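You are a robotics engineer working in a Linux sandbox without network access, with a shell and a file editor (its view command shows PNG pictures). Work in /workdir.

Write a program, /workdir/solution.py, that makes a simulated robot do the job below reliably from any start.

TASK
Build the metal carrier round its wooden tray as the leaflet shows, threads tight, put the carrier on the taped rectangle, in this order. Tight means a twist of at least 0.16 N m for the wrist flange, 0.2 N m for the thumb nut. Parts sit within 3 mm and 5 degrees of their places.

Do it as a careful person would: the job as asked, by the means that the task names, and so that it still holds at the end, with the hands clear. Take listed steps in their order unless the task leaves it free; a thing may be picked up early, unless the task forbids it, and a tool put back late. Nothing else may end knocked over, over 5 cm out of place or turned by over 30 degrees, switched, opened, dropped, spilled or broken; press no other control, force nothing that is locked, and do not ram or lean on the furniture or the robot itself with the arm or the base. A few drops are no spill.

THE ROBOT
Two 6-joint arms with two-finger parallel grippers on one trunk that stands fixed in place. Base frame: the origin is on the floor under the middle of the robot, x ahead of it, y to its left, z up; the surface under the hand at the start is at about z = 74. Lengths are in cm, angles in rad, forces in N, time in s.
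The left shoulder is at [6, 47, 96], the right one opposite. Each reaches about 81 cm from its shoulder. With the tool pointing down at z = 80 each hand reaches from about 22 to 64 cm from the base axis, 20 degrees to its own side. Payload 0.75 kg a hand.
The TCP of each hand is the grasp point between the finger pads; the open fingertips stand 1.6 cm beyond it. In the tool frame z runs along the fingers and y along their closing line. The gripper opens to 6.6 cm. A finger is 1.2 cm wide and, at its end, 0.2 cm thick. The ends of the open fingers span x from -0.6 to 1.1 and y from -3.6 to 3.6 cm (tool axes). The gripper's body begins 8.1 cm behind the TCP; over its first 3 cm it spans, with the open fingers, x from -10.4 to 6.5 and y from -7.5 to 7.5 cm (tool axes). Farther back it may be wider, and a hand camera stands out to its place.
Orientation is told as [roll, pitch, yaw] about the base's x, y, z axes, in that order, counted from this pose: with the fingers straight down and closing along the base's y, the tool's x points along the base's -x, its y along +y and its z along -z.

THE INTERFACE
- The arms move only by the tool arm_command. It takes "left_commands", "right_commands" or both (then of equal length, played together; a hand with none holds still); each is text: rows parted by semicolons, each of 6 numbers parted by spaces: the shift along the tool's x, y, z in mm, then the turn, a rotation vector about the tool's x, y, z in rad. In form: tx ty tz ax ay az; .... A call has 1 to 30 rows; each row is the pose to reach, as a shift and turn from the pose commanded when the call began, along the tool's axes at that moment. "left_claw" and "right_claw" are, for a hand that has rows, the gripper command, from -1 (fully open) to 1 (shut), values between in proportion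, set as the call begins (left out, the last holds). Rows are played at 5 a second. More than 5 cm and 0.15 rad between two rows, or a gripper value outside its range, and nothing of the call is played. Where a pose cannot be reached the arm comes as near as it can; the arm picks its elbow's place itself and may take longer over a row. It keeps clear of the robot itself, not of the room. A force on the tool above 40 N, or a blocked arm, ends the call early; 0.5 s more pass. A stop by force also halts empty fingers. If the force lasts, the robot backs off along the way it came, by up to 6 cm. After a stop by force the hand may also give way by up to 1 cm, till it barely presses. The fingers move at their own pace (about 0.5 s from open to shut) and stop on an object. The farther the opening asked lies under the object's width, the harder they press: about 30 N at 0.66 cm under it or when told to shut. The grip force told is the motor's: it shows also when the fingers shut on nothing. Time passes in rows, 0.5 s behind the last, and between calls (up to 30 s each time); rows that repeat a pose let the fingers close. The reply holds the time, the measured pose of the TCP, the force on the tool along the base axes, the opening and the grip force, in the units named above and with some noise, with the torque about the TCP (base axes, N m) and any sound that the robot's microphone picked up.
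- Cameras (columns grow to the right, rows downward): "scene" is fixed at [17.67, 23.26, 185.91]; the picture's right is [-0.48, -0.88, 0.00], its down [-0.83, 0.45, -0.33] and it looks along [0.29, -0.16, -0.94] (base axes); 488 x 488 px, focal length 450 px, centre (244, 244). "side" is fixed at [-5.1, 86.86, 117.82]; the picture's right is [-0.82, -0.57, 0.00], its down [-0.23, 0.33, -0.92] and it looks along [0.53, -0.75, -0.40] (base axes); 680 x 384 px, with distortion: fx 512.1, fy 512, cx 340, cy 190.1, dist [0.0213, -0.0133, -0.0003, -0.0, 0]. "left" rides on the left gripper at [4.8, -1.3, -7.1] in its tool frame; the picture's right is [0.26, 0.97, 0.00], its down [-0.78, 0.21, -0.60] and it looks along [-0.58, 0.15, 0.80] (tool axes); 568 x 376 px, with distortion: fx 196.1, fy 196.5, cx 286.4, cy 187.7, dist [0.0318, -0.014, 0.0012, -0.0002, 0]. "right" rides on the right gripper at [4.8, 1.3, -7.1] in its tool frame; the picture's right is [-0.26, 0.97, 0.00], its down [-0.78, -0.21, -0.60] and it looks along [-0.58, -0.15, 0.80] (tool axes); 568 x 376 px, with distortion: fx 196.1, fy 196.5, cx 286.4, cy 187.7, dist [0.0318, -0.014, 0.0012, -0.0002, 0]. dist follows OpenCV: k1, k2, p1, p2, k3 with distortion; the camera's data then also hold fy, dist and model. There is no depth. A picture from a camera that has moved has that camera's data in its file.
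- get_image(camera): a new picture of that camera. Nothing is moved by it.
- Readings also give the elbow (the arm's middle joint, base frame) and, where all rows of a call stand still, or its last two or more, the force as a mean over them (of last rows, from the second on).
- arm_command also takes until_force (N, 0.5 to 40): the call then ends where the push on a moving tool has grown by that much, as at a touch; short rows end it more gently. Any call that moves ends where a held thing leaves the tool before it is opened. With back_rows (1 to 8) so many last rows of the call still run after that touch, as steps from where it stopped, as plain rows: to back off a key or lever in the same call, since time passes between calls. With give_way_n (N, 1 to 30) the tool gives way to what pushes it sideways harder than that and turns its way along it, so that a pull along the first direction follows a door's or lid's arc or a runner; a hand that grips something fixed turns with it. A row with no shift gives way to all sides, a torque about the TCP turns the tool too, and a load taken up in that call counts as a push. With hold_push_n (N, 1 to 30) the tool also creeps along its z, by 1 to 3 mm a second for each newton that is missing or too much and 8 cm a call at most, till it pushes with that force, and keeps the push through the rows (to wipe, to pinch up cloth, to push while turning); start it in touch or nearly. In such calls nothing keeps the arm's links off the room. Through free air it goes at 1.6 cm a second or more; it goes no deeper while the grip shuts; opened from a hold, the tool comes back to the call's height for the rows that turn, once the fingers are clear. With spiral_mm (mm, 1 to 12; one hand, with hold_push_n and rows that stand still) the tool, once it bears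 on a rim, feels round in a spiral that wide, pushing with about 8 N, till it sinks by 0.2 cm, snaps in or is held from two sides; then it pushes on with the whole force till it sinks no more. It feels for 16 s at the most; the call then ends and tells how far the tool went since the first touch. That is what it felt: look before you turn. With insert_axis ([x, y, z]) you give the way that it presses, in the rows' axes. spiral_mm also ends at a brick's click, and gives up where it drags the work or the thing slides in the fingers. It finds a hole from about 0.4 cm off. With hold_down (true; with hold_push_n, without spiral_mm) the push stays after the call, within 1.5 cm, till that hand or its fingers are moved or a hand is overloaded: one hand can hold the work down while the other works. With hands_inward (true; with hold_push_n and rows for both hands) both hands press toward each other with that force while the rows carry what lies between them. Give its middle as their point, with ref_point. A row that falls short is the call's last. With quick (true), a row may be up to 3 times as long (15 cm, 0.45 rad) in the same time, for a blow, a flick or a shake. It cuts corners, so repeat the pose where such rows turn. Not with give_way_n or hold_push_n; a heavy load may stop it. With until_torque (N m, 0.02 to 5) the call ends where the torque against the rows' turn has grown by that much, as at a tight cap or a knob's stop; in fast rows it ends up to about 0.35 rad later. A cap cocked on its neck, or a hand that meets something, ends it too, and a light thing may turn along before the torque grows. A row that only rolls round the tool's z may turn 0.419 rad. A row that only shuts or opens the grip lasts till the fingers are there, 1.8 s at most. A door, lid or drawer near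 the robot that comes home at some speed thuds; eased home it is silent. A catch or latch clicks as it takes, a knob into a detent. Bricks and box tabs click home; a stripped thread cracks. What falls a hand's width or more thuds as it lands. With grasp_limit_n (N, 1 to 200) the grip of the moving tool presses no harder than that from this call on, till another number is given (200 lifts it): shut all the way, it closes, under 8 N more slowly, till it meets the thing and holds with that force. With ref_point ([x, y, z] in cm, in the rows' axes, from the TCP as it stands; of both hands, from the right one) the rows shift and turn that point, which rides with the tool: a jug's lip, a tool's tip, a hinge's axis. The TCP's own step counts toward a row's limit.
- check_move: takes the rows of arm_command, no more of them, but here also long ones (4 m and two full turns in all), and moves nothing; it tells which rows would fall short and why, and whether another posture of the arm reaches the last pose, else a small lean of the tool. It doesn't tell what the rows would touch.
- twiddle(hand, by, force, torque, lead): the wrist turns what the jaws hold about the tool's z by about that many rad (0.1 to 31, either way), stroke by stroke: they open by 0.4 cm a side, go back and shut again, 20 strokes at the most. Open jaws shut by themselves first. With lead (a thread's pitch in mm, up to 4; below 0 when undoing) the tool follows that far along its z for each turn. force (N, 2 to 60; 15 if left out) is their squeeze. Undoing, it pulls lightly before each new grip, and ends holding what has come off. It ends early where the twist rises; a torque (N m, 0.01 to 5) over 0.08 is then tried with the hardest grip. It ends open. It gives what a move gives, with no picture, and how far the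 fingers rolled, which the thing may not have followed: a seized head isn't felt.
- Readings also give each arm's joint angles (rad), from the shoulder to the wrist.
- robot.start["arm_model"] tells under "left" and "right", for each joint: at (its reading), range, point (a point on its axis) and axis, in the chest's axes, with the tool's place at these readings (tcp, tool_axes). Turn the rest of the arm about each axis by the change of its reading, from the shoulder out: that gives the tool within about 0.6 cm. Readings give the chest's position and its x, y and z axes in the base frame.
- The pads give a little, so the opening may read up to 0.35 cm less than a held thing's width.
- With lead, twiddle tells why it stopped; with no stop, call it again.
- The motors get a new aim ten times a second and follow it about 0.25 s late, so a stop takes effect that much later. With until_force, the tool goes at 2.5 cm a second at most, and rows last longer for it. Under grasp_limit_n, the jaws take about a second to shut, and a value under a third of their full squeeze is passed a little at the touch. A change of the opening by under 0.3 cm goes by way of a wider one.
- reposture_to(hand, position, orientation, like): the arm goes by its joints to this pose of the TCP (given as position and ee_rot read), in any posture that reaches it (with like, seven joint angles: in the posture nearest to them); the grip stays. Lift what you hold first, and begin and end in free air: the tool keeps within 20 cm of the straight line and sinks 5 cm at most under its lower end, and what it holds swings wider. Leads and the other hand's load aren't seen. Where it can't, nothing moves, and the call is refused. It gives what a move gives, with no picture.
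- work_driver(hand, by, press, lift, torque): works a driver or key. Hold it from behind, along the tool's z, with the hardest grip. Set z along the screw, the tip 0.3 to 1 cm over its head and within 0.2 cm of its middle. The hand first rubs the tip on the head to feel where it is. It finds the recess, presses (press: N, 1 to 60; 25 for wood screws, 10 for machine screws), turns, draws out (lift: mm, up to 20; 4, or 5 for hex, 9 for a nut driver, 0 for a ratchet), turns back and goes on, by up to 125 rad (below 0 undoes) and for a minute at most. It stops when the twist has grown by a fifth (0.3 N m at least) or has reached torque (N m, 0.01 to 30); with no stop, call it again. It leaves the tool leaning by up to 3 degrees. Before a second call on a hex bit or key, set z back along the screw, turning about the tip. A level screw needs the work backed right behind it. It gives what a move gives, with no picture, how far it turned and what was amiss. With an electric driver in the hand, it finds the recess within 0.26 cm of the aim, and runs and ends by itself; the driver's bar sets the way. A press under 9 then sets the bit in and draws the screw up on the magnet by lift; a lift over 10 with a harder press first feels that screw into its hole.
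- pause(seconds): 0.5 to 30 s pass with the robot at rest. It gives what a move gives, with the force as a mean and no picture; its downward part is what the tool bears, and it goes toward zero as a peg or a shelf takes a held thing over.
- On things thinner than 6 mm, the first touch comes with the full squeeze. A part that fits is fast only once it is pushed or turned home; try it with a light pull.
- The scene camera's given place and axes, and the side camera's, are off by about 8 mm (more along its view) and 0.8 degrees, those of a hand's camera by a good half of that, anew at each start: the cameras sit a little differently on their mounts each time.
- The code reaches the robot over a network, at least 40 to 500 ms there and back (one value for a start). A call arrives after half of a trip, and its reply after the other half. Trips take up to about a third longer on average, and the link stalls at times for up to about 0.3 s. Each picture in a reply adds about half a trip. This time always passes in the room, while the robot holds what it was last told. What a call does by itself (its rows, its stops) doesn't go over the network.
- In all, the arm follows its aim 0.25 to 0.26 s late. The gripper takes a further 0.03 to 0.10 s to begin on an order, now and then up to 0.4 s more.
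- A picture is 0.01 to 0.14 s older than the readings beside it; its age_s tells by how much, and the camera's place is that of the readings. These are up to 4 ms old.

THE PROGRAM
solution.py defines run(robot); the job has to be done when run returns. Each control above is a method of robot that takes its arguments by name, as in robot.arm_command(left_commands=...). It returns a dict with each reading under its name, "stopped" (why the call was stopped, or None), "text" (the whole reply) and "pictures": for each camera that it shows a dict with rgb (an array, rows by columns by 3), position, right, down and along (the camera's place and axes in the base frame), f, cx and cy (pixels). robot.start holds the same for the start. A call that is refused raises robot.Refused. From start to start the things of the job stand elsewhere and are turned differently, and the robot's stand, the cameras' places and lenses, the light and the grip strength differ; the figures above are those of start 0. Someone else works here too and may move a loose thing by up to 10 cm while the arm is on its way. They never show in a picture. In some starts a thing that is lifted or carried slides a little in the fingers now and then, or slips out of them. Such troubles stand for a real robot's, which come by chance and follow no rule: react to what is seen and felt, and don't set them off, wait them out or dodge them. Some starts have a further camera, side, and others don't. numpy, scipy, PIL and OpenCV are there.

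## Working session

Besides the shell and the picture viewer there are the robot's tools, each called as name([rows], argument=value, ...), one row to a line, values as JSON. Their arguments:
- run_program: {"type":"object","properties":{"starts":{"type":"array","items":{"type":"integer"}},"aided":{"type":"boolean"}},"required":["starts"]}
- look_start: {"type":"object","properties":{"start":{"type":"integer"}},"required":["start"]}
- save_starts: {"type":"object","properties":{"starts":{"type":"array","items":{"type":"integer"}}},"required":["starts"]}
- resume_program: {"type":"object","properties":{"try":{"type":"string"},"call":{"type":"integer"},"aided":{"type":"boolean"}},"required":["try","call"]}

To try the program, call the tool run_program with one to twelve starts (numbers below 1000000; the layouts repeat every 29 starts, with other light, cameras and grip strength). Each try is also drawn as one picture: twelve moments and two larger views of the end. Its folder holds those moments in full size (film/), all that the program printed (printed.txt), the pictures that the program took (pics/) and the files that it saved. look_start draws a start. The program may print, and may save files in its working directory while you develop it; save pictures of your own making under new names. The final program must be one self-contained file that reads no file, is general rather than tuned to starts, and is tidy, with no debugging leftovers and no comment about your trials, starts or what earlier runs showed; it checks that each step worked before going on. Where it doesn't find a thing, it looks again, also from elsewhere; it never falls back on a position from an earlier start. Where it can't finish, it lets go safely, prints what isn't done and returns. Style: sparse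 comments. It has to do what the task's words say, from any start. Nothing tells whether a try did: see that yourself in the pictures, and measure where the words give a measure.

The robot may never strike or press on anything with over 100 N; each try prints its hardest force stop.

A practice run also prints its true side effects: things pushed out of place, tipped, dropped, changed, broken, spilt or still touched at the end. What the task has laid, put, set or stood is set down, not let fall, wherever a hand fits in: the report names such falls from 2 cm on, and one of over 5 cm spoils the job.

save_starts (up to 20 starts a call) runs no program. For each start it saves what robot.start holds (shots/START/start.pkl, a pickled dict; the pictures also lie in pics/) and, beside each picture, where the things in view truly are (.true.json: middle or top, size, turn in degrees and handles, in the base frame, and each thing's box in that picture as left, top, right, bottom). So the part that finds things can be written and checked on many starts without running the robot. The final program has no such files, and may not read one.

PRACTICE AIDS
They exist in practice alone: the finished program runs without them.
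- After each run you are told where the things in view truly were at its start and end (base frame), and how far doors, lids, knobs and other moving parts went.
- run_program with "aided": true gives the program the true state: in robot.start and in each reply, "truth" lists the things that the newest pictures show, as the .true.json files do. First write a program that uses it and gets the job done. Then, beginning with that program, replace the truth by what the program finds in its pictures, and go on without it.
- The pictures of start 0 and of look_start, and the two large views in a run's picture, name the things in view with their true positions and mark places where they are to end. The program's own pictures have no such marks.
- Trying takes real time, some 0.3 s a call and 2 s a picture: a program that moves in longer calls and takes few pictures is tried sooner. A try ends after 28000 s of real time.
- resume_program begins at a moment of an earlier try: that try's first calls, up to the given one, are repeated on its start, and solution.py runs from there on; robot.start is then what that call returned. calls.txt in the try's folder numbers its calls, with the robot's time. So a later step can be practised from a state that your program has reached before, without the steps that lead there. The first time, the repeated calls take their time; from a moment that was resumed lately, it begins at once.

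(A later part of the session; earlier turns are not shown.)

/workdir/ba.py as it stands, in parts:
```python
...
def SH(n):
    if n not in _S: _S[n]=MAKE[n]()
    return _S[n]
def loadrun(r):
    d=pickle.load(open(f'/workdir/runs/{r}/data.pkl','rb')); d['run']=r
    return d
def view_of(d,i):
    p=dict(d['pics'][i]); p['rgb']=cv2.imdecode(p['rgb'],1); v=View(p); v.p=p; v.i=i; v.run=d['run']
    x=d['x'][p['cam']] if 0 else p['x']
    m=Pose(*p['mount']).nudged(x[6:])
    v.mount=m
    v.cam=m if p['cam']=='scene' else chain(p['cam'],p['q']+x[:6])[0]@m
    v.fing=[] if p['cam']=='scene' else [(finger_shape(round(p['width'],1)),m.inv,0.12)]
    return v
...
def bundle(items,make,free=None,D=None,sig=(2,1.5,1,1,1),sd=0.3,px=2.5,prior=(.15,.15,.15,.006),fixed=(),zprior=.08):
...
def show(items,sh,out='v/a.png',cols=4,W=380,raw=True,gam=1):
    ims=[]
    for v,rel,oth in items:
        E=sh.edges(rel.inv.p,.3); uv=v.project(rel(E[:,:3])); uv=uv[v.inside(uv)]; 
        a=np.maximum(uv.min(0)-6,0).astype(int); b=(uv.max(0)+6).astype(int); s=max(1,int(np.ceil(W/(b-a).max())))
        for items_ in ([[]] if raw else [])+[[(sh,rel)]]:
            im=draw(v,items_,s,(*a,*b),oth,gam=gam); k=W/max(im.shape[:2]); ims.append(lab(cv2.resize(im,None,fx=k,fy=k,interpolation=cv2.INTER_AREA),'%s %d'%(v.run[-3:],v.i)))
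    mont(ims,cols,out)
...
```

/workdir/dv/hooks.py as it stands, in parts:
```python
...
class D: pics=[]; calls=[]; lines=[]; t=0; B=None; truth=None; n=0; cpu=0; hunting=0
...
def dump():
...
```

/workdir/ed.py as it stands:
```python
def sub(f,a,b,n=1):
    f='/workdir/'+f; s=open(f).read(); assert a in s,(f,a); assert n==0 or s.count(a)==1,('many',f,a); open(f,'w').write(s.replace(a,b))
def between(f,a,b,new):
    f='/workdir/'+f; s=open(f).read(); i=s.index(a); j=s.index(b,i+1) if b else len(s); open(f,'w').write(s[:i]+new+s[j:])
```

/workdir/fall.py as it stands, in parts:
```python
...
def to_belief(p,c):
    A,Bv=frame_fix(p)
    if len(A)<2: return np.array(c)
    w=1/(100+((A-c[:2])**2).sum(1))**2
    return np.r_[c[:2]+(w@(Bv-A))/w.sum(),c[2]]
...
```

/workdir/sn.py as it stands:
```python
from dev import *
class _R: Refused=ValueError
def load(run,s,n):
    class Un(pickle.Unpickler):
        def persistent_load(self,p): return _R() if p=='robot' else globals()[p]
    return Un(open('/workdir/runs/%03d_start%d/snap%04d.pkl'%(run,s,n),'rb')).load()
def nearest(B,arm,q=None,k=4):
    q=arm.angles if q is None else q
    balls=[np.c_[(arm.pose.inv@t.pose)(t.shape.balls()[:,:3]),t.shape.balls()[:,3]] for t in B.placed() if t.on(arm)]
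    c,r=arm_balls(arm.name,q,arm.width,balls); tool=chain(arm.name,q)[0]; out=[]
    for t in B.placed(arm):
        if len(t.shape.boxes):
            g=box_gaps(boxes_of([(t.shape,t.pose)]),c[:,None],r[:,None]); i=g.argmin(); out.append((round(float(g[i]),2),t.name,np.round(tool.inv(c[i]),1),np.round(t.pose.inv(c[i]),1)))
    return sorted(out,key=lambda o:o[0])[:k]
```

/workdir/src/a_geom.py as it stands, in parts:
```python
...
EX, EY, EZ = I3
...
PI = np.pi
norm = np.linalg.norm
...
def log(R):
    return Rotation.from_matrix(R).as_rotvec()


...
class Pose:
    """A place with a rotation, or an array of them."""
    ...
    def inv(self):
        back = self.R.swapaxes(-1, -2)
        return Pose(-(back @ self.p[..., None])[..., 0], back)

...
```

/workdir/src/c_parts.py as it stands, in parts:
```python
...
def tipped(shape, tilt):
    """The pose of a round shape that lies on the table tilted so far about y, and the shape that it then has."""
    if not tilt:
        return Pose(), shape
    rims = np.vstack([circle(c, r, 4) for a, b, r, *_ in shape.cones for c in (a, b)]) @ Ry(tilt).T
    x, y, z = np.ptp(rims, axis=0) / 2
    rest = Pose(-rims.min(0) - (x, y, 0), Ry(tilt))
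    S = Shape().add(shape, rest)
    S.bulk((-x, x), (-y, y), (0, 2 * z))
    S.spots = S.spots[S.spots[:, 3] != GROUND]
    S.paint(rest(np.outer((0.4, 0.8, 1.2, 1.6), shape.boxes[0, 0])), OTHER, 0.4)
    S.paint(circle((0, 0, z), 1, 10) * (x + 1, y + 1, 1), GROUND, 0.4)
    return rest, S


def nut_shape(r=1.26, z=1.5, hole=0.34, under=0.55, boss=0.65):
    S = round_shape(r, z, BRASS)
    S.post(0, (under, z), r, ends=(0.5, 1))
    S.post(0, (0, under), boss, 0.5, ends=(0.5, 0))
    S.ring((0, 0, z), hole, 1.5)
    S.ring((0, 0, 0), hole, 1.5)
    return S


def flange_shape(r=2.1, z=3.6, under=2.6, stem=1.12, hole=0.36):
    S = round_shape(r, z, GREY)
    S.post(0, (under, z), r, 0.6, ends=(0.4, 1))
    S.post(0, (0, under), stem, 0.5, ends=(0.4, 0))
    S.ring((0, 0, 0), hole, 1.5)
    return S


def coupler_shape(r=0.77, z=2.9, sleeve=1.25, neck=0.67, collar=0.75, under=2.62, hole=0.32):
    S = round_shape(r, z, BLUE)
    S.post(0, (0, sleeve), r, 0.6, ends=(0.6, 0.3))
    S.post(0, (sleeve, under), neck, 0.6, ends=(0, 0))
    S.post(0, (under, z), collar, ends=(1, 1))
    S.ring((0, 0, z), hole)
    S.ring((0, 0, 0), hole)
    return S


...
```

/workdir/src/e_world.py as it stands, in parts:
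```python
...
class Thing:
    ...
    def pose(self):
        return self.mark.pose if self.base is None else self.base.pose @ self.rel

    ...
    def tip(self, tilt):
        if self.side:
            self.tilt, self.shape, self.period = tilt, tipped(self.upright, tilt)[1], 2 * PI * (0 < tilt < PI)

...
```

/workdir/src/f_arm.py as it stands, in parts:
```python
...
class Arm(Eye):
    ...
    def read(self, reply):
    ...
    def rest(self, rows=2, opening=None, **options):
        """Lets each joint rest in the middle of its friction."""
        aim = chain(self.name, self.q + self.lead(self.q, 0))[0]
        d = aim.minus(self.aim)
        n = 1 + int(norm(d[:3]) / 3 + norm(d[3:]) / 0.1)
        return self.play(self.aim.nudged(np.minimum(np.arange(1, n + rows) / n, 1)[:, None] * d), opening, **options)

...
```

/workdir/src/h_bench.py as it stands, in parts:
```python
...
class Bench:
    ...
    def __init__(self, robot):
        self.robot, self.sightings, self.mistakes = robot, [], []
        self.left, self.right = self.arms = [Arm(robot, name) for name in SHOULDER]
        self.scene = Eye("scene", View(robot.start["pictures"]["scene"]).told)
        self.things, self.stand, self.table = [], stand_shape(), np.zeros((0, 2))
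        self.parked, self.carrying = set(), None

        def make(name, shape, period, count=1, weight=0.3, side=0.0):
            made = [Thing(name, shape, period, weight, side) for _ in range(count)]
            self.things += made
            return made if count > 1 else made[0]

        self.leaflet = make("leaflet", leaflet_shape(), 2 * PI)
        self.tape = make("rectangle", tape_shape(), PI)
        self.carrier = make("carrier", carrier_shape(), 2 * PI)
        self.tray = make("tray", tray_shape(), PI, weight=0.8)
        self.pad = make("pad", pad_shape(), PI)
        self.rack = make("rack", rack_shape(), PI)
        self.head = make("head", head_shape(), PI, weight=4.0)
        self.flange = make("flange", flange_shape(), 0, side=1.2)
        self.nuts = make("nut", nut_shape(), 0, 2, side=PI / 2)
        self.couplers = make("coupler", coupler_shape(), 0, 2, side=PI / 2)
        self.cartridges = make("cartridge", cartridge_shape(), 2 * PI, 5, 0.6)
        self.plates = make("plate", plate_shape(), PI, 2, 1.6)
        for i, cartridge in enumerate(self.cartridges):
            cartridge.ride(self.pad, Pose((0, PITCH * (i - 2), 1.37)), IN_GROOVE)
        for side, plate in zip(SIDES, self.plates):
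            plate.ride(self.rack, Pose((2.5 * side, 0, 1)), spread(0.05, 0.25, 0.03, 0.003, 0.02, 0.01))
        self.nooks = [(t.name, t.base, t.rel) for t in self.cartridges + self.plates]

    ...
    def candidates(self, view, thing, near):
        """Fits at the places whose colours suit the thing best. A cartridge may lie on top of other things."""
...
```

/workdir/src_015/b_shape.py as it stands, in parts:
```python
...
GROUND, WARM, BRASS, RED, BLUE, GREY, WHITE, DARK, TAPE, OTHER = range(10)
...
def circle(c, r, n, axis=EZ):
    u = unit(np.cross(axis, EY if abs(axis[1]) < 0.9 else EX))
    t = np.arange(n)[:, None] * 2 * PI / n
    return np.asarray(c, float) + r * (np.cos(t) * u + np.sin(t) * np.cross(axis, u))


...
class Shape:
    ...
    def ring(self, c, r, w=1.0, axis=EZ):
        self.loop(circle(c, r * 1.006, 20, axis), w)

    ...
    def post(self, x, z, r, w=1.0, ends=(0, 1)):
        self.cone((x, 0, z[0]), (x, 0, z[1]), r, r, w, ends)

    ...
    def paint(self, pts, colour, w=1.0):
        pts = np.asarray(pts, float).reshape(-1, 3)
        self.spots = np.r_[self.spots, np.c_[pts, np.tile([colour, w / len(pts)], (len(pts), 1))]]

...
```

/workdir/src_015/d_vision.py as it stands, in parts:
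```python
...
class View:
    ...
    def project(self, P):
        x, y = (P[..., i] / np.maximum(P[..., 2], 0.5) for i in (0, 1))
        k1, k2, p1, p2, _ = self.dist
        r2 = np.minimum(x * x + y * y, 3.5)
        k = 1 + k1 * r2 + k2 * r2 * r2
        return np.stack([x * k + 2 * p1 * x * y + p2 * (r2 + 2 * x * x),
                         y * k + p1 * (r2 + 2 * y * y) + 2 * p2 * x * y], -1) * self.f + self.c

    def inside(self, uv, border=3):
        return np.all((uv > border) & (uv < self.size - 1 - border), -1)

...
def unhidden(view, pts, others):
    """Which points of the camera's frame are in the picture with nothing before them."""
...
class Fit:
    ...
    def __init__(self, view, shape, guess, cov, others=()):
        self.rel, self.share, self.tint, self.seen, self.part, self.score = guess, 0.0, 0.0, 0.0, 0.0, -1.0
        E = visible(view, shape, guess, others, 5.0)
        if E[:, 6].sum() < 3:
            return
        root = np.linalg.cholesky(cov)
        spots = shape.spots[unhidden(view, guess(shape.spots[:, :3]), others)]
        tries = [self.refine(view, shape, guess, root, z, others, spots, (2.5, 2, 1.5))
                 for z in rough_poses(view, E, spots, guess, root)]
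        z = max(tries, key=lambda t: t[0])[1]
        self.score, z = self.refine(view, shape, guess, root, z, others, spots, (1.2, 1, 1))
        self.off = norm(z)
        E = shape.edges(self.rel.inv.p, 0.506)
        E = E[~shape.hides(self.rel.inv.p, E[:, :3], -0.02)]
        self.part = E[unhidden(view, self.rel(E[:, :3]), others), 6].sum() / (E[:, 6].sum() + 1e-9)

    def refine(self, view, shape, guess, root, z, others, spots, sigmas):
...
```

```bash
cd /workdir && cat > hh.py <<'EOF'
# offline hunts on the pictures of the drop runs
from fall import *
from sn import load
import re
def cases(run,s):
    d=loadrun('%03d_start%d'%(run,s)); L=open('/workdir/runs/%03d_start%d/log.txt'%(run,s)).read().splitlines(); out=[]
    snaps=sorted(int(f[-8:-4]) for f in glob.glob('/workdir/runs/%03d_start%d/snap*.pkl'%(run,s)))
    for l in L:
        m=re.match(r'\[(\d+) \d+s p\d+\]   hunt (\d+) (\w+) (nut|flange|coupler) ',l)
        if m and int(m[1])>snaps[0]: out.append((d,run,s,max(n for n in snaps if n<=int(m[1])),int(m[2]),m[4],'near' in l))
    return out
_B={}
def setup(c):
    d,run,s,n,i,name,near=c
    if (run,s,n) not in _B:
        B=_B[run,s,n]=load(run,s,n); B.record=lambda *a:None
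        for t in B.things:
            if t.side: t.upright=SH(t.name); t.side=Bench_side(t); t.tip(t.tilt and (t.side if t.tilt<3 else PI))
    B=_B[run,s,n]; v=view_of(d,i); p=v.p
    v.eye={'scene':B.scene,'left':B.left,'right':B.right}[p['cam']]; v.q=p['q']; v.eye.x=p['x']
    if v.eye is not B.scene: v.eye.q=p['q']; v.eye.width=p['width']
    B.parked=set(B.arms)
    for t,(nm,T) in zip(B.things,p['state']):
        if t.base is None and T is not None and t.mark: t.mark.pose=Pose(*T)
    same=[(t,T) for t,(nm,T) in zip(B.things,p['state']) if nm==name]
    th=max((t for t,T in same if t.last is not None),key=lambda t:(not t.known,t.origin is not None),default=None)
    if th is None: return None
    th.base=th.mark=None; B.mistakes=[]
    tr=[t for t in p['truth'] if name in t['name'] and not any(o is not th and o.known and norm((o.pose.p-t['centre'])[:2])<2.5 for o,_ in same)]
    tr=tr[0] if tr and 74<tr[0]['centre'][2]<77 else None
    c=tr and to_belief(p,np.array(tr['centre']))
    return B,v,th,tr,c
def Bench_side(t): return 1.17 if t.name=='flange' else PI/2
def allcases(): return [c for s in range(12) for c in cases(16,s)]
EOF
cat > hh1.py <<'EOF'
from hh import *
def one(s):
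    out=[]
    for c in cases(16,s):
        S=setup(c)
        if not S: continue
        B,v,th,tr,cen=S; fs=[]
        for tilt in (0.,th.side,PI):
            th.tip(tilt); fs+=[(f,tilt) for f in B.candidates(v,th,None) if f.part>.35]
        P=v.cam.inv(cen) if tr else None; vis=bool(tr) and P[2]>3 and bool(v.inside(v.project(P),15))
        out.append(dict(s=s,i=c[4],cam=v.p['cam'],name=th.name,tt=tr and tr['tilt'],vis=vis,dist=vis and norm(P),cen=cen,
            fits=[dict(p=f.pose.p,rel=(f.rel.p,f.rel.R),tilt=t,share=f.share,tint=f.tint,part=f.part,score=f.score,seen=f.seen,x=getattr(f,'x',None),true=bool(tr) and norm((f.pose.p-cen)[:2])<1.7) for f,t in fs]))
    return out
from multiprocessing import Pool
with Pool(2) as P: R=sum(P.map(one,range(12),1),[])
pickle.dump(R,open('hh.pkl','wb')); print(len(R))
EOF
cat > hh2.py <<'EOF'
import pickle,sys,numpy as np
R=pickle.load(open('hh.pkl','rb'))
cl=lambda t:0 if t<.3 else 2 if t>2.6 else 1
F=lambda f:'t%d sh%.2f ti%.2f pa%.2f n%.0f'%(cl(f['tilt']),f['share'],f['tint'],f['part'],f['seen'])+('' if f['x'] is None else ' '+str(np.round(f['x'],2))) if f else '-'
key=lambda f:f['share']+f['tint']
for r in R:
    if r['name']!=sys.argv[1]: continue
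    k=r['tt'] is not None and cl(np.radians(r['tt']))
    good=max((f for f in r['fits'] if f['true'] and cl(f['tilt'])==k),key=key,default=None)
    wrong=max((f for f in r['fits'] if f['true'] and cl(f['tilt'])!=k),key=key,default=None)
    bad=max((f for f in r['fits'] if not f['true']),key=key,default=None)
    if good or wrong or (r['vis'] and r['dist']<32) or (bad and key(bad)>float(sys.argv[2])):
        print(r['s'],r['i'],r['cam'][0],'d%.0f'%r['dist'],'|',F(good),'| W',F(wrong),'| B',F(bad) if bad and key(bad)>float(sys.argv[2]) else '')
EOF
time python hh1.py; python hh2.py flange 1.45
```

```text
347
0 26 l d24 | t1 sh0.45 ti0.86 pa0.96 n33 | W t2 sh0.36 ti0.83 pa0.86 n32 | B 
0 27 l d33 | t1 sh0.61 ti0.83 pa0.97 n32 | W t2 sh0.45 ti0.75 pa0.85 n25 | B 
0 28 l d31 | t1 sh0.61 ti0.87 pa1.00 n32 | W t2 sh0.47 ti0.80 pa0.91 n34 | B 
0 29 l d27 | t1 sh0.66 ti0.84 pa1.00 n32 | W t2 sh0.49 ti0.75 pa0.97 n35 | B 
0 30 s d116 | t1 sh0.82 ti0.82 pa0.93 n26 | W t2 sh0.58 ti0.90 pa0.84 n27 | B t0 sh0.80 ti0.94 pa0.98 n17
0 31 s d116 | t1 sh0.80 ti0.77 pa0.93 n26 | W t2 sh0.60 ti0.89 pa0.84 n27 | B t0 sh0.82 ti0.93 pa0.91 n16
0 34 r d0 | - | W - | B t0 sh0.70 ti0.93 pa0.99 n24
0 35 l d37 | t1 sh0.82 ti0.87 pa0.92 n26 | W t2 sh0.50 ti0.83 pa0.85 n24 | B t1 sh0.71 ti1.00 pa0.38 n12
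0 37 l d31 | - | W - | B t1 sh0.75 ti0.82 pa0.61 n11
0 39 r d0 | - | W - | B t0 sh0.76 ti0.93 pa0.99 n24
0 43 r d0 | - | W - | B t0 sh0.57 ti0.93 pa1.00 n26
0 45 l d0 | t1 sh0.65 ti0.82 pa0.48 n12 | W t2 sh0.49 ti0.90 pa0.48 n13 | B 
0 46 l d24 | t1 sh0.53 ti0.92 pa0.92 n32 | W t0 sh0.48 ti0.80 pa1.00 n27 | B 
0 47 l d23 | t1 sh0.54 ti0.92 pa0.92 n32 | W t2 sh0.41 ti0.86 pa0.79 n33 | B 
0 49 r d0 | - | W - | B t0 sh0.63 ti0.93 pa0.97 n24
0 50 r d0 | - | W - | B t1 sh0.78 ti0.77 pa0.54 n14
0 51 l d32 | t1 sh0.81 ti0.58 pa0.95 n31 | W t2 sh0.43 ti0.79 pa1.00 n40 | B 
0 52 l d34 | t1 sh0.57 ti0.84 pa1.00 n26 | W t0 sh0.62 ti0.81 pa1.00 n23 | B 
0 56 l d33 | t1 sh0.65 ti0.88 pa0.95 n33 | W t0 sh0.64 ti0.79 pa1.00 n28 | B 
0 58 l d0 | t1 sh0.52 ti0.94 pa0.50 n18 | W t2 sh0.46 ti0.67 pa0.50 n20 | B 
0 59 s d116 | t1 sh0.80 ti0.82 pa0.93 n26 | W t0 sh0.63 ti0.75 pa0.98 n23 | B t0 sh0.83 ti0.93 pa0.91 n16
0 62 s d116 | t1 sh0.82 ti0.82 pa0.93 n26 | W t2 sh0.58 ti0.90 pa0.84 n27 | B t0 sh0.80 ti0.93 pa0.98 n17
0 63 l d42 | - | W - | B t0 sh0.66 ti0.84 pa0.51 n9
0 64 r d0 | - | W - | B t2 sh0.55 ti0.92 pa0.40 n12
0 65 r d0 | - | W - | B t1 sh0.63 ti0.87 pa0.67 n22
0 66 l d31 | t1 sh0.77 ti0.84 pa0.87 n25 | W t2 sh0.47 ti0.83 pa0.87 n32 | B t0 sh0.58 ti0.95 pa0.54 n10
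0 68 l d0 | - | W - | B t0 sh0.51 ti0.95 pa0.48 n12
0 69 l d28 | t1 sh0.86 ti0.84 pa0.94 n33 | W t2 sh0.56 ti0.80 pa0.81 n30 | B t0 sh0.85 ti1.00 pa0.37 n10
0 70 l d0 | - | W - | B t1 sh0.85 ti0.70 pa0.35 n13
1 26 l d0 | - | W t2 sh0.57 ti0.84 pa0.52 n19 | B 
1 27 l d33 | t1 sh0.69 ti0.70 pa1.00 n32 | W t2 sh0.48 ti0.83 pa1.00 n36 | B 
1 28 l d32 | t1 sh0.78 ti0.82 pa1.00 n35 | W t2 sh0.44 ti0.88 pa1.00 n36 | B 
1 29 l d26 | t1 sh0.83 ti0.73 pa1.00 n34 | W t2 sh0.42 ti0.89 pa1.00 n40 | B 
3 25 l d24 | t2 sh0.64 ti0.90 pa1.00 n38 | W t1 sh0.57 ti0.90 pa1.00 n31 | B 
3 27 l d26 | - | W t1 sh0.64 ti0.90 pa1.00 n29 | B t0 sh0.69 ti0.86 pa0.81 n22
3 29 s d153 | - | W t0 sh0.92 ti0.91 pa1.00 n24 | B t0 sh0.76 ti0.91 pa0.95 n23
3 30 l d24 | t2 sh0.66 ti0.92 pa1.00 n38 | W t0 sh0.52 ti0.93 pa1.00 n26 | B t1 sh0.82 ti0.69 pa0.48 n18
3 31 l d19 | t2 sh0.64 ti0.91 pa1.00 n66 | W t1 sh0.43 ti0.93 pa1.00 n60 | B 
3 32 s d153 | - | W t0 sh0.90 ti0.90 pa1.00 n24 | B t0 sh0.76 ti0.91 pa0.95 n23
3 33 l d32 | t2 sh0.68 ti0.90 pa1.00 n38 | W t1 sh0.71 ti0.90 pa1.00 n31 | B t0 sh0.64 ti0.99 pa0.65 n18
3 36 r d52 | t2 sh0.68 ti0.92 pa0.92 n17 | W t1 sh0.63 ti0.84 pa0.93 n14 | B 
3 37 r d0 | - | W - | B t1 sh0.62 ti0.84 pa1.00 n28
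3 38 r d44 | t2 sh0.68 ti0.90 pa1.00 n28 | W t1 sh0.70 ti0.93 pa1.00 n24 | B t0 sh0.60 ti0.92 pa0.91 n24
3 39 l d53 | - | W t1 sh0.68 ti0.83 pa1.00 n19 | B 
3 41 r d61 | - | W - | B t0 sh0.73 ti0.93 pa1.00 n24
3 43 r d0 | t2 sh0.69 ti0.92 pa0.63 n23 | W - | B t1 sh0.91 ti0.80 pa0.36 n12
3 44 r d0 | - | W - | B t1 sh0.90 ti0.84 pa0.36 n13
4 20 l d29 | t1 sh0.92 ti0.90 pa1.00 n29 | W t2 sh0.49 ti0.81 pa0.91 n35 | B 
4 21 l d24 | t1 sh0.84 ti0.80 pa1.00 n34 | W t2 sh0.46 ti0.81 pa0.99 n37 | B 
5 59 l d0 | - | W - | B t1 sh0.74 ti0.71 pa0.53 n18
5 60 l d0 | - | W - | B t1 sh0.82 ti0.65 pa1.00 n34
5 63 s d0 | - | W - | B t0 sh0.88 ti0.90 pa1.00 n17
5 66 s d0 | - | W - | B t0 sh0.87 ti0.91 pa1.00 n17
5 67 l d0 | - | W - | B t0 sh0.63 ti0.90 pa0.82 n14
5 69 l d0 | - | W - | B t1 sh0.65 ti0.86 pa0.50 n10
5 70 l d0 | - | W - | B t0 sh0.56 ti1.00 pa0.36 n11
5 74 r d0 | - | W - | B t0 sh0.54 ti0.96 pa1.00 n24
5 75 l d0 | - | W - | B t1 sh0.83 ti1.00 pa1.00 n28
5 76 l d0 | - | W - | B t1 sh0.74 ti0.85 pa1.00 n35
5 81 l d0 | - | W - | B t0 sh0.93 ti1.00 pa1.00 n27
6 31 l d28 | t1 sh0.41 ti1.00 pa1.00 n35 | W t2 sh0.37 ti0.98 pa1.00 n40 | B t1 sh0.77 ti0.92 pa0.40 n11
6 33 l d32 | - | W - | B 
6 35 l d32 | t1 sh0.72 ti0.95 pa0.39 n12 | W t2 sh0.44 ti0.93 pa0.60 n23 | B t1 sh0.71 ti0.82 pa0.65 n23
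6 36 s d156 | t1 sh0.77 ti0.96 pa1.00 n19 | W t2 sh0.53 ti0.87 pa1.00 n20 | B t1 sh0.72 ti0.83 pa0.90 n17
6 37 s d156 | t1 sh0.79 ti0.95 pa1.00 n19 | W t2 sh0.50 ti0.86 pa1.00 n20 | B t1 sh0.71 ti0.83 pa0.90 n17
6 38 l d24 | t1 sh0.71 ti0.72 pa1.00 n34 | W t2 sh0.32 ti0.96 pa1.00 n39 | B 
6 39 l d23 | t1 sh0.71 ti0.86 pa1.00 n34 | W t2 sh0.38 ti0.89 pa1.00 n37 | B 
6 40 l d38 | t1 sh0.80 ti0.92 pa1.00 n28 | W t0 sh0.53 ti0.83 pa1.00 n25 | B 
6 41 l d33 | t1 sh0.52 ti0.94 pa1.00 n34 | W t2 sh0.38 ti0.91 pa1.00 n40 | B 
6 43 r d0 | - | W - | B t1 sh0.76 ti0.86 pa0.63 n18
6 47 r d0 | - | W - | B t0 sh0.69 ti0.97 pa0.64 n17
6 48 l d46 | t1 sh0.77 ti0.72 pa1.00 n28 | W t2 sh0.50 ti0.82 pa1.00 n28 | B 
6 50 r d73 | - | W - | B t0 sh0.78 ti0.90 pa0.99 n24
6 51 r d0 | - | W - | B t1 sh0.53 ti0.93 pa0.64 n23
6 52 r d0 | - | W - | B t0 sh0.56 ti0.93 pa1.00 n29
6 54 r d0 | - | W - | B t1 sh0.82 ti0.89 pa0.45 n12
6 55 l d22 | - | W - | B t1 sh0.79 ti0.75 pa0.51 n20
6 56 l d0 | - | W - | B t0 sh0.61 ti0.95 pa0.89 n25
6 57 l d32 | t1 sh0.45 ti0.98 pa1.00 n36 | W t0 sh0.38 ti0.87 pa1.00 n27 | B 
6 59 l d20 | t1 sh0.59 ti0.85 pa1.00 n60 | W t2 sh0.25 ti0.92 pa1.00 n66 | B t0 sh0.67 ti0.91 pa1.00 n19
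7 43 l d24 | t1 sh0.58 ti0.77 pa1.00 n33 | W t2 sh0.37 ti0.91 pa1.00 n40 | B 
7 44 l d0 | - | W - | B t1 sh0.62 ti0.86 pa1.00 n28
7 45 l d30 | t1 sh0.89 ti0.96 pa1.00 n36 | W t2 sh0.50 ti0.88 pa1.00 n40 | B t1 sh0.75 ti0.87 pa1.00 n28
7 46 l d25 | t1 sh0.65 ti0.84 pa1.00 n34 | W t2 sh0.36 ti0.92 pa1.00 n39 | B t1 sh0.75 ti0.72 pa0.51 n19
7 47 l d26 | t1 sh0.66 ti0.82 pa1.00 n35 | W t2 sh0.39 ti0.94 pa1.00 n40 | B t1 sh0.50 ti1.00 pa0.42 n6
7 48 l d0 | - | W - | B t2 sh0.59 ti0.99 pa0.56 n17
7 49 s d143 | t1 sh0.82 ti0.95 pa1.00 n19 | W t0 sh0.69 ti0.92 pa1.00 n17 | B t1 sh0.84 ti0.79 pa0.43 n9
7 50 s d143 | t1 sh0.64 ti1.00 pa1.00 n19 | W t0 sh0.66 ti0.92 pa1.00 n17 | B t1 sh0.82 ti0.79 pa0.43 n9
7 51 l d0 | - | W - | B t1 sh0.66 ti0.83 pa0.86 n23
7 53 l d35 | t1 sh0.57 ti1.00 pa1.00 n26 | W t2 sh0.53 ti0.97 pa1.00 n32 | B 
7 56 r d0 | - | W - | B t1 sh0.65 ti0.91 pa0.78 n22
7 57 l d41 | - | W - | B t1 sh0.78 ti0.91 pa0.35 n6
7 58 l d40 | t1 sh0.61 ti0.87 pa1.00 n27 | W t0 sh0.47 ti0.94 pa1.00 n25 | B 
7 59 r d0 | - | W - | B t0 sh0.68 ti0.93 pa1.00 n26
7 64 l d34 | t1 sh0.62 ti0.94 pa1.00 n28 | W t2 sh0.38 ti0.87 pa1.00 n30 | B t1 sh0.71 ti0.85 pa1.00 n28
7 65 l d32 | t1 sh0.70 ti0.82 pa0.38 n16 | W t2 sh0.52 ti0.93 pa0.69 n27 | B t1 sh0.49 ti1.00 pa0.46 n12
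7 68 l d32 | t1 sh0.71 ti0.86 pa1.00 n34 | W t2 sh0.37 ti0.97 pa1.00 n37 | B 
7 69 l d40 | t1 sh0.81 ti0.97 pa1.00 n28 | W t0 sh0.48 ti0.86 pa1.00 n26 | B 
7 70 l d25 | t1 sh0.85 ti0.94 pa1.00 n35 | W t2 sh0.38 ti0.93 pa1.00 n39 | B 
7 71 l d23 | t1 sh0.89 ti0.97 pa1.00 n35 | W t2 sh0.45 ti0.92 pa1.00 n36 | B 
7 72 l d25 | t1 sh0.80 ti0.96 pa1.00 n35 | W t2 sh0.51 ti0.92 pa1.00 n38 | B 
7 73 l d42 | t1 sh0.87 ti1.00 pa1.00 n28 | W t2 sh0.60 ti0.89 pa1.00 n28 | B t1 sh0.75 ti1.00 pa0.41 n10
7 74 s d143 | t1 sh0.83 ti0.95 pa1.00 n19 | W t0 sh0.69 ti0.91 pa1.00 n17 | B t1 sh0.81 ti0.79 pa0.44 n8
7 75 s d143 | t1 sh0.79 ti0.99 pa1.00 n19 | W t0 sh0.69 ti0.97 pa1.00 n17 | B t1 sh0.78 ti0.78 pa0.44 n8
7 76 l d0 | - | W - | B t0 sh0.56 ti0.94 pa0.56 n14
7 77 l d43 | t1 sh0.77 ti1.00 pa1.00 n28 | W t2 sh0.57 ti0.87 pa1.00 n28 | B 
7 78 l d35 | t1 sh0.50 ti1.00 pa1.00 n28 | W t2 sh0.51 ti0.90 pa1.00 n30 | B t1 sh0.86 ti0.80 pa0.38 n9
7 79 l d0 | - | W - | B t1 sh0.88 ti0.92 pa0.39 n15
7 80 l d28 | - | W - | B 
7 81 r d0 | - | W - | B t0 sh0.66 ti0.93 pa0.99 n25
7 85 r d0 | - | W - | B t0 sh0.62 ti0.84 pa0.77 n22
7 88 l d47 | t1 sh0.73 ti0.91 pa1.00 n28 | W t2 sh0.47 ti0.92 pa1.00 n28 | B 
7 89 l d42 | t1 sh0.66 ti0.85 pa1.00 n27 | W t0 sh0.49 ti0.92 pa1.00 n24 | B 
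7 90 r d0 | - | W - | B t0 sh0.61 ti0.93 pa1.00 n26
7 91 r d0 | - | W - | B t0 sh0.58 ti0.93 pa1.00 n26
7 94 r d0 | - | W - | B t1 sh0.66 ti0.90 pa0.87 n23
7 95 l d33 | t1 sh0.84 ti1.00 pa1.00 n28 | W t2 sh0.52 ti0.94 pa1.00 n28 | B t1 sh0.48 ti0.99 pa0.41 n13
7 96 l d37 | t1 sh0.71 ti0.80 pa1.00 n27 | W t2 sh0.49 ti0.95 pa1.00 n30 | B 
7 97 r d0 | - | W - | B t0 sh0.68 ti0.79 pa0.58 n15
8 53 l d25 | t2 sh0.92 ti0.92 pa0.38 n14 | W t1 sh0.90 ti0.93 pa0.53 n16 | B 
8 54 l d21 | t2 sh0.89 ti0.96 pa0.90 n54 | W t1 sh0.58 ti0.97 pa0.92 n53 | B t1 sh0.89 ti0.73 pa0.60 n13
8 59 l d24 | t1 sh0.57 ti0.96 pa1.00 n35 | W t2 sh0.42 ti0.94 pa1.00 n41 | B 
8 64 l d20 | t0 sh1.00 ti1.00 pa1.00 n48 | W t1 sh0.51 ti1.00 pa1.00 n61 | B 
10 38 l d27 | t2 sh0.92 ti0.88 pa0.59 n21 | W t0 sh0.82 ti1.00 pa0.51 n15 | B 
10 39 l d24 | t2 sh0.94 ti0.98 pa1.00 n37 | W t0 sh0.64 ti1.00 pa1.00 n28 | B 
10 44 l d19 | t1 sh0.75 ti0.76 pa1.00 n63 | W t2 sh0.39 ti0.91 pa1.00 n66 | B t1 sh0.67 ti0.84 pa0.52 n10
10 45 l d20 | t1 sh0.67 ti0.71 pa1.00 n62 | W t2 sh0.33 ti0.93 pa1.00 n65 | B t0 sh0.68 ti0.83 pa0.58 n16
10 46 l d23 | t1 sh0.54 ti0.94 pa1.00 n34 | W t2 sh0.35 ti0.94 pa1.00 n42 | B t1 sh0.72 ti0.89 pa0.56 n12
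10 47 l d24 | t1 sh0.43 ti0.85 pa1.00 n33 | W t2 sh0.36 ti0.89 pa1.00 n40 | B t1 sh0.61 ti0.93 pa1.00 n27
10 48 l d24 | t1 sh0.50 ti0.92 pa1.00 n34 | W t2 sh0.36 ti0.92 pa1.00 n38 | B t1 sh0.59 ti0.96 pa1.00 n26
10 49 l d26 | - | W t2 sh0.47 ti0.85 pa0.52 n21 | B t1 sh0.93 ti0.78 pa0.35 n9
10 50 l d0 | - | W - | B t1 sh1.00 ti0.90 pa0.48 n8
10 51 l d0 | - | W - | B t1 sh0.72 ti0.98 pa0.47 n12
10 52 s d151 | t1 sh0.66 ti0.91 pa1.00 n27 | W t2 sh0.64 ti0.94 pa1.00 n30 | B t0 sh0.96 ti0.94 pa0.38 n8
10 55 s d151 | t1 sh0.73 ti0.85 pa1.00 n27 | W t2 sh0.64 ti0.95 pa1.00 n30 | B t0 sh0.96 ti0.94 pa0.38 n8
10 58 r d0 | - | W - | B t0 sh0.60 ti0.94 pa1.00 n26
10 59 r d0 | - | W - | B t1 sh0.46 ti1.00 pa0.42 n14
10 60 r d63 | - | W - | B t1 sh0.93 ti0.80 pa0.58 n12
10 61 l d35 | t1 sh0.81 ti0.82 pa1.00 n27 | W t0 sh0.67 ti0.86 pa1.00 n24 | B t1 sh0.55 ti0.95 pa0.35 n10
10 62 l d24 | t1 sh0.69 ti0.70 pa1.00 n33 | W t0 sh0.48 ti0.85 pa1.00 n26 | B t1 sh0.70 ti0.78 pa0.39 n14
10 63 l d21 | t1 sh0.68 ti0.72 pa1.00 n61 | W t2 sh0.37 ti0.86 pa1.00 n64 | B 
10 64 l d28 | t1 sh0.73 ti0.74 pa1.00 n34 | W t2 sh0.40 ti0.88 pa1.00 n37 | B 
10 65 r d89 | - | W - | B t0 sh0.61 ti0.96 pa0.85 n20
10 67 r d71 | - | W - | B t0 sh0.61 ti0.93 pa1.00 n25
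10 68 l d40 | t1 sh0.89 ti0.89 pa1.00 n26 | W t0 sh0.64 ti0.90 pa1.00 n26 | B 
10 70 r d94 | - | W - | B t1 sh0.70 ti0.81 pa0.66 n14
10 71 r d0 | - | W - | B t0 sh0.63 ti0.93 pa1.00 n26
10 73 l d35 | t1 sh0.68 ti0.64 pa1.00 n25 | W t2 sh0.49 ti0.71 pa1.00 n28 | B t1 sh0.60 ti1.00 pa0.38 n14
10 74 l d34 | t1 sh0.91 ti0.94 pa1.00 n27 | W t2 sh0.66 ti0.87 pa1.00 n28 | B t0 sh0.60 ti0.92 pa1.00 n32
10 75 l d35 | t1 sh0.74 ti0.97 pa1.00 n24 | W t2 sh0.67 ti0.91 pa1.00 n28 | B t0 sh0.63 ti0.87 pa1.00 n32
10 76 l d31 | t1 sh0.80 ti0.61 pa0.96 n33 | W t2 sh0.51 ti0.88 pa0.92 n36 | B 
10 77 r d0 | - | W - | B t1 sh0.49 ti1.00 pa0.42 n14
10 78 r d0 | - | W - | B t1 sh0.83 ti0.89 pa0.35 n9
10 81 l d32 | t1 sh0.60 ti0.99 pa1.00 n34 | W t2 sh0.51 ti0.90 pa1.00 n36 | B 
10 82 l d0 | t1 sh0.66 ti0.71 pa0.66 n22 | W t2 sh0.42 ti0.92 pa0.72 n29 | B 
10 83 l d27 | t1 sh0.72 ti0.69 pa1.00 n33 | W t0 sh0.51 ti0.81 pa1.00 n26 | B 
10 84 l d0 | t1 sh0.73 ti0.73 pa0.49 n16 | W t2 sh0.38 ti0.96 pa0.60 n23 | B 
10 85 l d0 | - | W - | B t1 sh0.80 ti0.84 pa0.75 n28
10 86 l d0 | - | W - | B t1 sh0.90 ti0.83 pa0.41 n9
10 87 s d151 | t1 sh0.70 ti0.87 pa1.00 n27 | W t2 sh0.62 ti0.96 pa1.00 n30 | B t0 sh0.97 ti0.94 pa0.38 n8
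10 88 s d151 | t1 sh0.65 ti0.90 pa1.00 n27 | W t2 sh0.62 ti0.95 pa1.00 n30 | B t0 sh0.96 ti0.94 pa0.38 n8
10 90 l d37 | t1 sh0.70 ti0.90 pa1.00 n24 | W t2 sh0.66 ti0.86 pa1.00 n28 | B t0 sh0.70 ti0.90 pa1.00 n26
10 91 l d32 | t1 sh0.54 ti0.81 pa1.00 n34 | W t2 sh0.50 ti0.91 pa1.00 n40 | B 
10 92 r d0 | - | W - | B t1 sh0.77 ti0.81 pa0.65 n19
10 94 r d75 | - | W - | B t1 sh0.97 ti0.83 pa0.35 n7
10 95 r d0 | - | W - | B t0 sh0.72 ti0.95 pa0.99 n29
10 96 r d94 | - | W - | B t1 sh0.63 ti0.89 pa0.63 n18
10 97 r d91 | - | W - | B t1 sh0.58 ti0.91 pa0.67 n20
10 99 l d42 | t1 sh0.76 ti0.99 pa0.55 n14 | W - | B 
10 100 l d40 | t1 sh0.82 ti0.77 pa1.00 n27 | W t0 sh0.61 ti0.84 pa1.00 n24 | B 
10 102 r d0 | - | W - | B t0 sh0.55 ti1.00 pa0.45 n11
10 104 l d37 | t1 sh0.69 ti0.66 pa1.00 n25 | W t2 sh0.52 ti0.75 pa1.00 n28 | B t1 sh0.65 ti1.00 pa0.40 n11
10 105 l d31 | t1 sh0.78 ti0.63 pa1.00 n34 | W t2 sh0.53 ti0.85 pa1.00 n42 | B 
real	4m34.285s
user	8m19.177s
sys	0m4.510s
```

```bash
cd /workdir && cat > hh3.py <<'EOF'
from hh import *
R=pickle.load(open('hh.pkl','rb')); cl=lambda t:0 if t<.3 else 2 if t>2.6 else 1
def items(name,far):
    out=[]; D={}
    for r in R:
        if r['name']!=name or not r['vis'] or r['dist']>far: continue
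        k=cl(np.radians(r['tt'])); f=max((f for f in r['fits'] if f['true'] and cl(f['tilt'])==k and f['part']>.9),key=lambda f:f['share'],default=None)
        if f and f['share']>.5:
            d=D.setdefault(r['s'],None) or loadrun('016_start%d'%r['s']); D[r['s']]=d; v=view_of(d,r['i'])
            out.append([v,Pose(*f['rel'])@tipped(SH(name),f['tilt'])[0],v.fing])
    return out
if __name__=='__main__':
    n=sys.argv[1]; I=items(n,26.5); D=bundle(I,MAKE[n],prior=(.15,.15,.15,.03),zprior=.3)
    show(I[::max(1,len(I)//12)][:12],MAKE[n](**D),cols=8,W=200,gam=.8)
EOF
python hh3.py nut; python hh3.py coupler; python hh3.py flange
```

```text
r=1.245(11), z=1.454(45), hole=0.322(14), under=0.517(44), boss=0.731(20)
rms,share [0.345 0.965] 11
r=0.751(15), z=2.876(29), sleeve=1.177(35), neck=0.684(18), collar=0.728(11), under=2.368(28), hole=0.279(24)
rms,share [0.471 0.909] 18
r=2.069(12), z=3.543(24), under=2.523(26), stem=1.064(12), hole=0.410(20)
rms,share [0.462 0.8  ] 27
```

View /workdir/v/a.png

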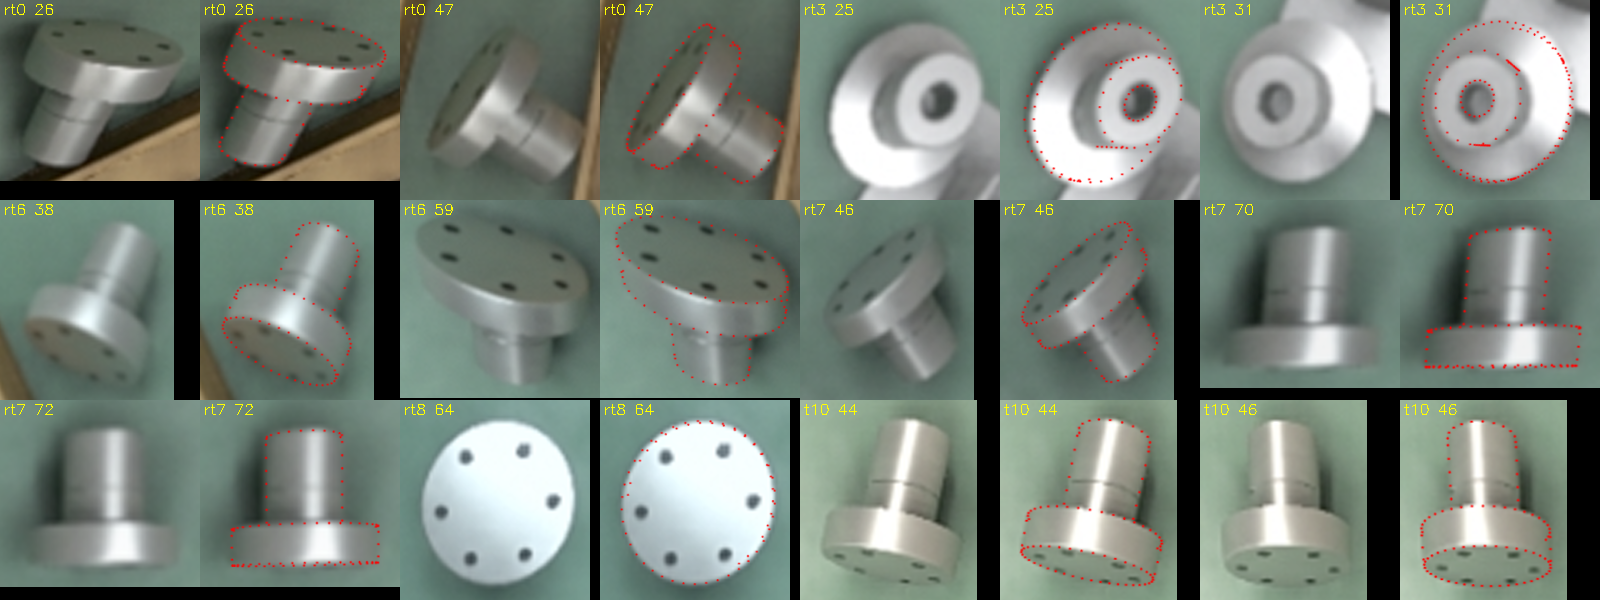

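```bash
cd /workdir && cat > p_.py <<'EOF'
from ed import *
between('src/c_parts.py','''    S.spots = S.spots[S.spots[:, 3] != GROUND]''','''def nut_shape''','''    own, S.spots = S.spots[S.spots[:, 3] != GROUND] * (1, 1, 1, 1, 3), S.spots[:0]
    if tilt < PI:
        for a, b, r, *_ in shape.cones:
            colour = own[0, 3] if b[2] == shape.spots[0, 2] else OTHER
            S.paint(rest(np.linspace(a, b, 5)[1:-1] - 0.8 * r * EX), colour, 2 / len(shape.cones))
        for line, upright in zip(S.lines, shape.lines):
            line[12] *= 0.4 if upright[2] == shape.spots[0, 2] else 1
    else:
        S.spots = own
        S.paint(circle((0, 0, 2 * z), 0.6, 6), OTHER, 0.8)
    S.paint(circle((0, 0, z), 1, 14) * (x + 1, y + 1, 1), GROUND, 2)
    return rest, S


''')
sub('src/c_parts.py','under=0.55, boss=0.65','under=0.53, boss=0.73')
sub('src/c_parts.py','S.post(0, (0, under), boss, 0.5, ends=(0.5, 0))','S.post(0, (0, under), boss, 0.5, ends=(0.8, 0))')
sub('src/c_parts.py','under=2.6, stem=1.12, hole=0.36','under=2.55, stem=1.08, hole=0.44')
sub('src/c_parts.py','under=2.62, hole=0.32)','under=2.42, hole=0.32, bore=0.48)')
sub('src/c_parts.py','''    S.ring((0, 0, 0), hole)
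''','''    S.ring((0, 0, 0), bore)
''')
sub('src/d_vision.py','''        self.part = E[unhidden(view, self.rel(E[:, :3]), others), 6].sum() / (E[:, 6].sum() + 1e-9)
''','''        self.length = 0.5 * E[unhidden(view, self.rel(E[:, :3]), others), 6].sum()
        self.part = 2 * self.length / (E[:, 6].sum() + 1e-9)
''')
sub('src/h_bench.py','side=1.2)','side=1.17)')
sub('hh1.py',"x=getattr(f,'x',None)","x=getattr(f,'length',None)")
EOF
python p_.py; time python hh1.py
cat > hh4.py <<'EOF'
import pickle,sys,numpy as np
R=pickle.load(open('hh.pkl','rb')); np.set_printoptions(precision=2,suppress=True,linewidth=200)
cl=lambda t:0 if t<.3 else 2 if t>2.6 else 1
for name in('flange','nut','coupler'):
  for cam in('hand<27','hand>27','scene'):
    for k in range(3):
      G=[];Bd=[]
      for r in R:
        if r['name']!=name or (r['s']==3 and name=='flange') or (r['s']==5 and r['i']>53): continue
        kk=r['tt'] is not None and cl(np.radians(r['tt']))
        fs=[f for f in r['fits'] if f['part']>.6 and cl(f['tilt'])==k and (cam=='scene')==(r['cam']=='scene') and (cam=='scene' or (np.linalg.norm(f['rel'][0])<27)==(cam=='hand<27'))]
        key=lambda f:f['share']+f['tint']
        g=max((f for f in fs if f['true'] and kk==k),key=key,default=None); b=max((f for f in fs if not f['true']),key=key,default=None)
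        if g: G.append((g['share'],g['tint'],key(g)))
        if b: Bd.append((b['share'],b['tint'],key(b)))
      Bd=sorted(Bd,key=lambda x:-x[2])[:4]
      if G or Bd: print(name,cam,k,'n',len(G),*(['sh',np.percentile(np.array(G)[:,0],(0,20,50)),'ti',np.percentile(np.array(G)[:,1],(0,20,50)),'sum',np.percentile(np.array(G)[:,2],(0,20,50))] if G else []),'| bad',' '.join('%.2f+%.2f'%b[:2] for b in Bd))
EOF
python hh4.py
```

```text
347
flange hand<27 0 n 1 sh [1. 1. 1.] ti [1. 1. 1.] sum [2. 2. 2.] | bad 0.59+0.93 0.46+0.89 0.57+0.73 0.34+0.93
flange hand<27 1 n 20 sh [0.6  0.71 0.74] ti [0.79 0.92 1.  ] sum [1.54 1.66 1.71] | bad 0.58+0.80 0.35+0.93 0.63+0.64 0.36+0.91
flange hand<27 2 n 2 sh [0.9  0.91 0.93] ti [0.96 0.97 0.98] sum [1.87 1.88 1.91] | bad 0.52+0.74 0.48+0.72 0.45+0.71 0.42+0.69
flange hand>27 0 n 0 | bad 0.75+0.93 0.77+0.90 0.72+0.95 0.69+0.97
flange hand>27 1 n 52 sh [0.29 0.61 0.72] ti [0.82 0.9  1.  ] sum [1.23 1.57 1.7 ] | bad 0.67+0.98 0.60+1.00 0.61+0.92 0.67+0.86
flange hand>27 2 n 0 | bad 0.51+0.79 0.54+0.74 0.47+0.76 0.57+0.64
flange scene 0 n 0 | bad 0.85+0.94 0.85+0.93 0.85+0.93 0.84+0.94
flange scene 1 n 10 sh [0.59 0.74 0.79] ti [0.96 1.   1.  ] sum [1.55 1.74 1.79] | bad 0.54+0.90 0.55+0.89 0.53+0.89 0.53+0.89
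flange scene 2 n 0 | bad 0.67+0.71 0.65+0.72 0.65+0.70 0.64+0.71
nut hand<27 0 n 2 sh [0.99 0.99 0.99] ti [0.91 0.93 0.96] sum [1.91 1.93 1.95] | bad 1.00+0.80 0.42+0.88 0.35+0.89 0.31+0.84
nut hand<27 1 n 3 sh [0.91 0.91 0.92] ti [0.86 0.87 0.89] sum [1.79 1.8  1.8 ] | bad 0.86+0.80 0.49+1.00 0.56+0.85 0.45+0.94
nut hand<27 2 n 6 sh [0.96 0.97 0.97] ti [0.79 0.82 0.86] sum [1.77 1.8  1.83] | bad 0.96+0.83 0.32+0.74 0.30+0.75 0.24+0.75
nut hand>27 0 n 0 | bad 0.43+1.00 0.50+0.92 0.40+0.97 0.46+0.89
nut hand>27 1 n 0 | bad 0.79+0.98 0.70+0.84 0.56+0.89 0.46+0.98
nut hand>27 2 n 4 sh [0.86 0.9  0.93] ti [0.86 0.86 0.88] sum [1.78 1.78 1.79] | bad 0.42+0.72 0.36+0.75 0.36+0.73 0.32+0.75
coupler hand<27 0 n 5 sh [0.93 0.94 0.97] ti [0.98 0.99 1.  ] sum [1.91 1.94 1.97] | bad 
coupler hand<27 1 n 12 sh [0.83 0.86 0.88] ti [0.92 0.98 1.  ] sum [1.81 1.84 1.86] | bad 0.35+1.00 0.52+0.79 0.28+0.92 0.61+0.55
coupler hand<27 2 n 1 sh [0.91 0.91 0.91] ti [0.74 0.74 0.74] sum [1.65 1.65 1.65] | bad 0.59+0.58 0.44+0.51
coupler hand>27 1 n 2 sh [0.82 0.84 0.87] ti [0.99 0.99 1.  ] sum [1.81 1.83 1.86] | bad 0.71+0.84 0.68+0.86 0.67+0.78 0.52+0.91
coupler hand>27 2 n 2 sh [0.82 0.83 0.84] ti [0.82 0.82 0.83] sum [1.67 1.67 1.67] | bad 0.50+0.95 0.62+0.64 0.52+0.65 0.46+0.70
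coupler scene 1 n 0 | bad 0.80+1.00 0.89+0.76 0.85+0.68 0.61+0.82
coupler scene 2 n 2 sh [0.9 0.9 0.9] ti [0.74 0.75 0.75] sum [1.64 1.65 1.65] | bad 0.85+0.56 0.88+0.49 0.84+0.49 0.53+0.79
real	4m53.284s
user	9m0.560s
sys	0m6.138s
```

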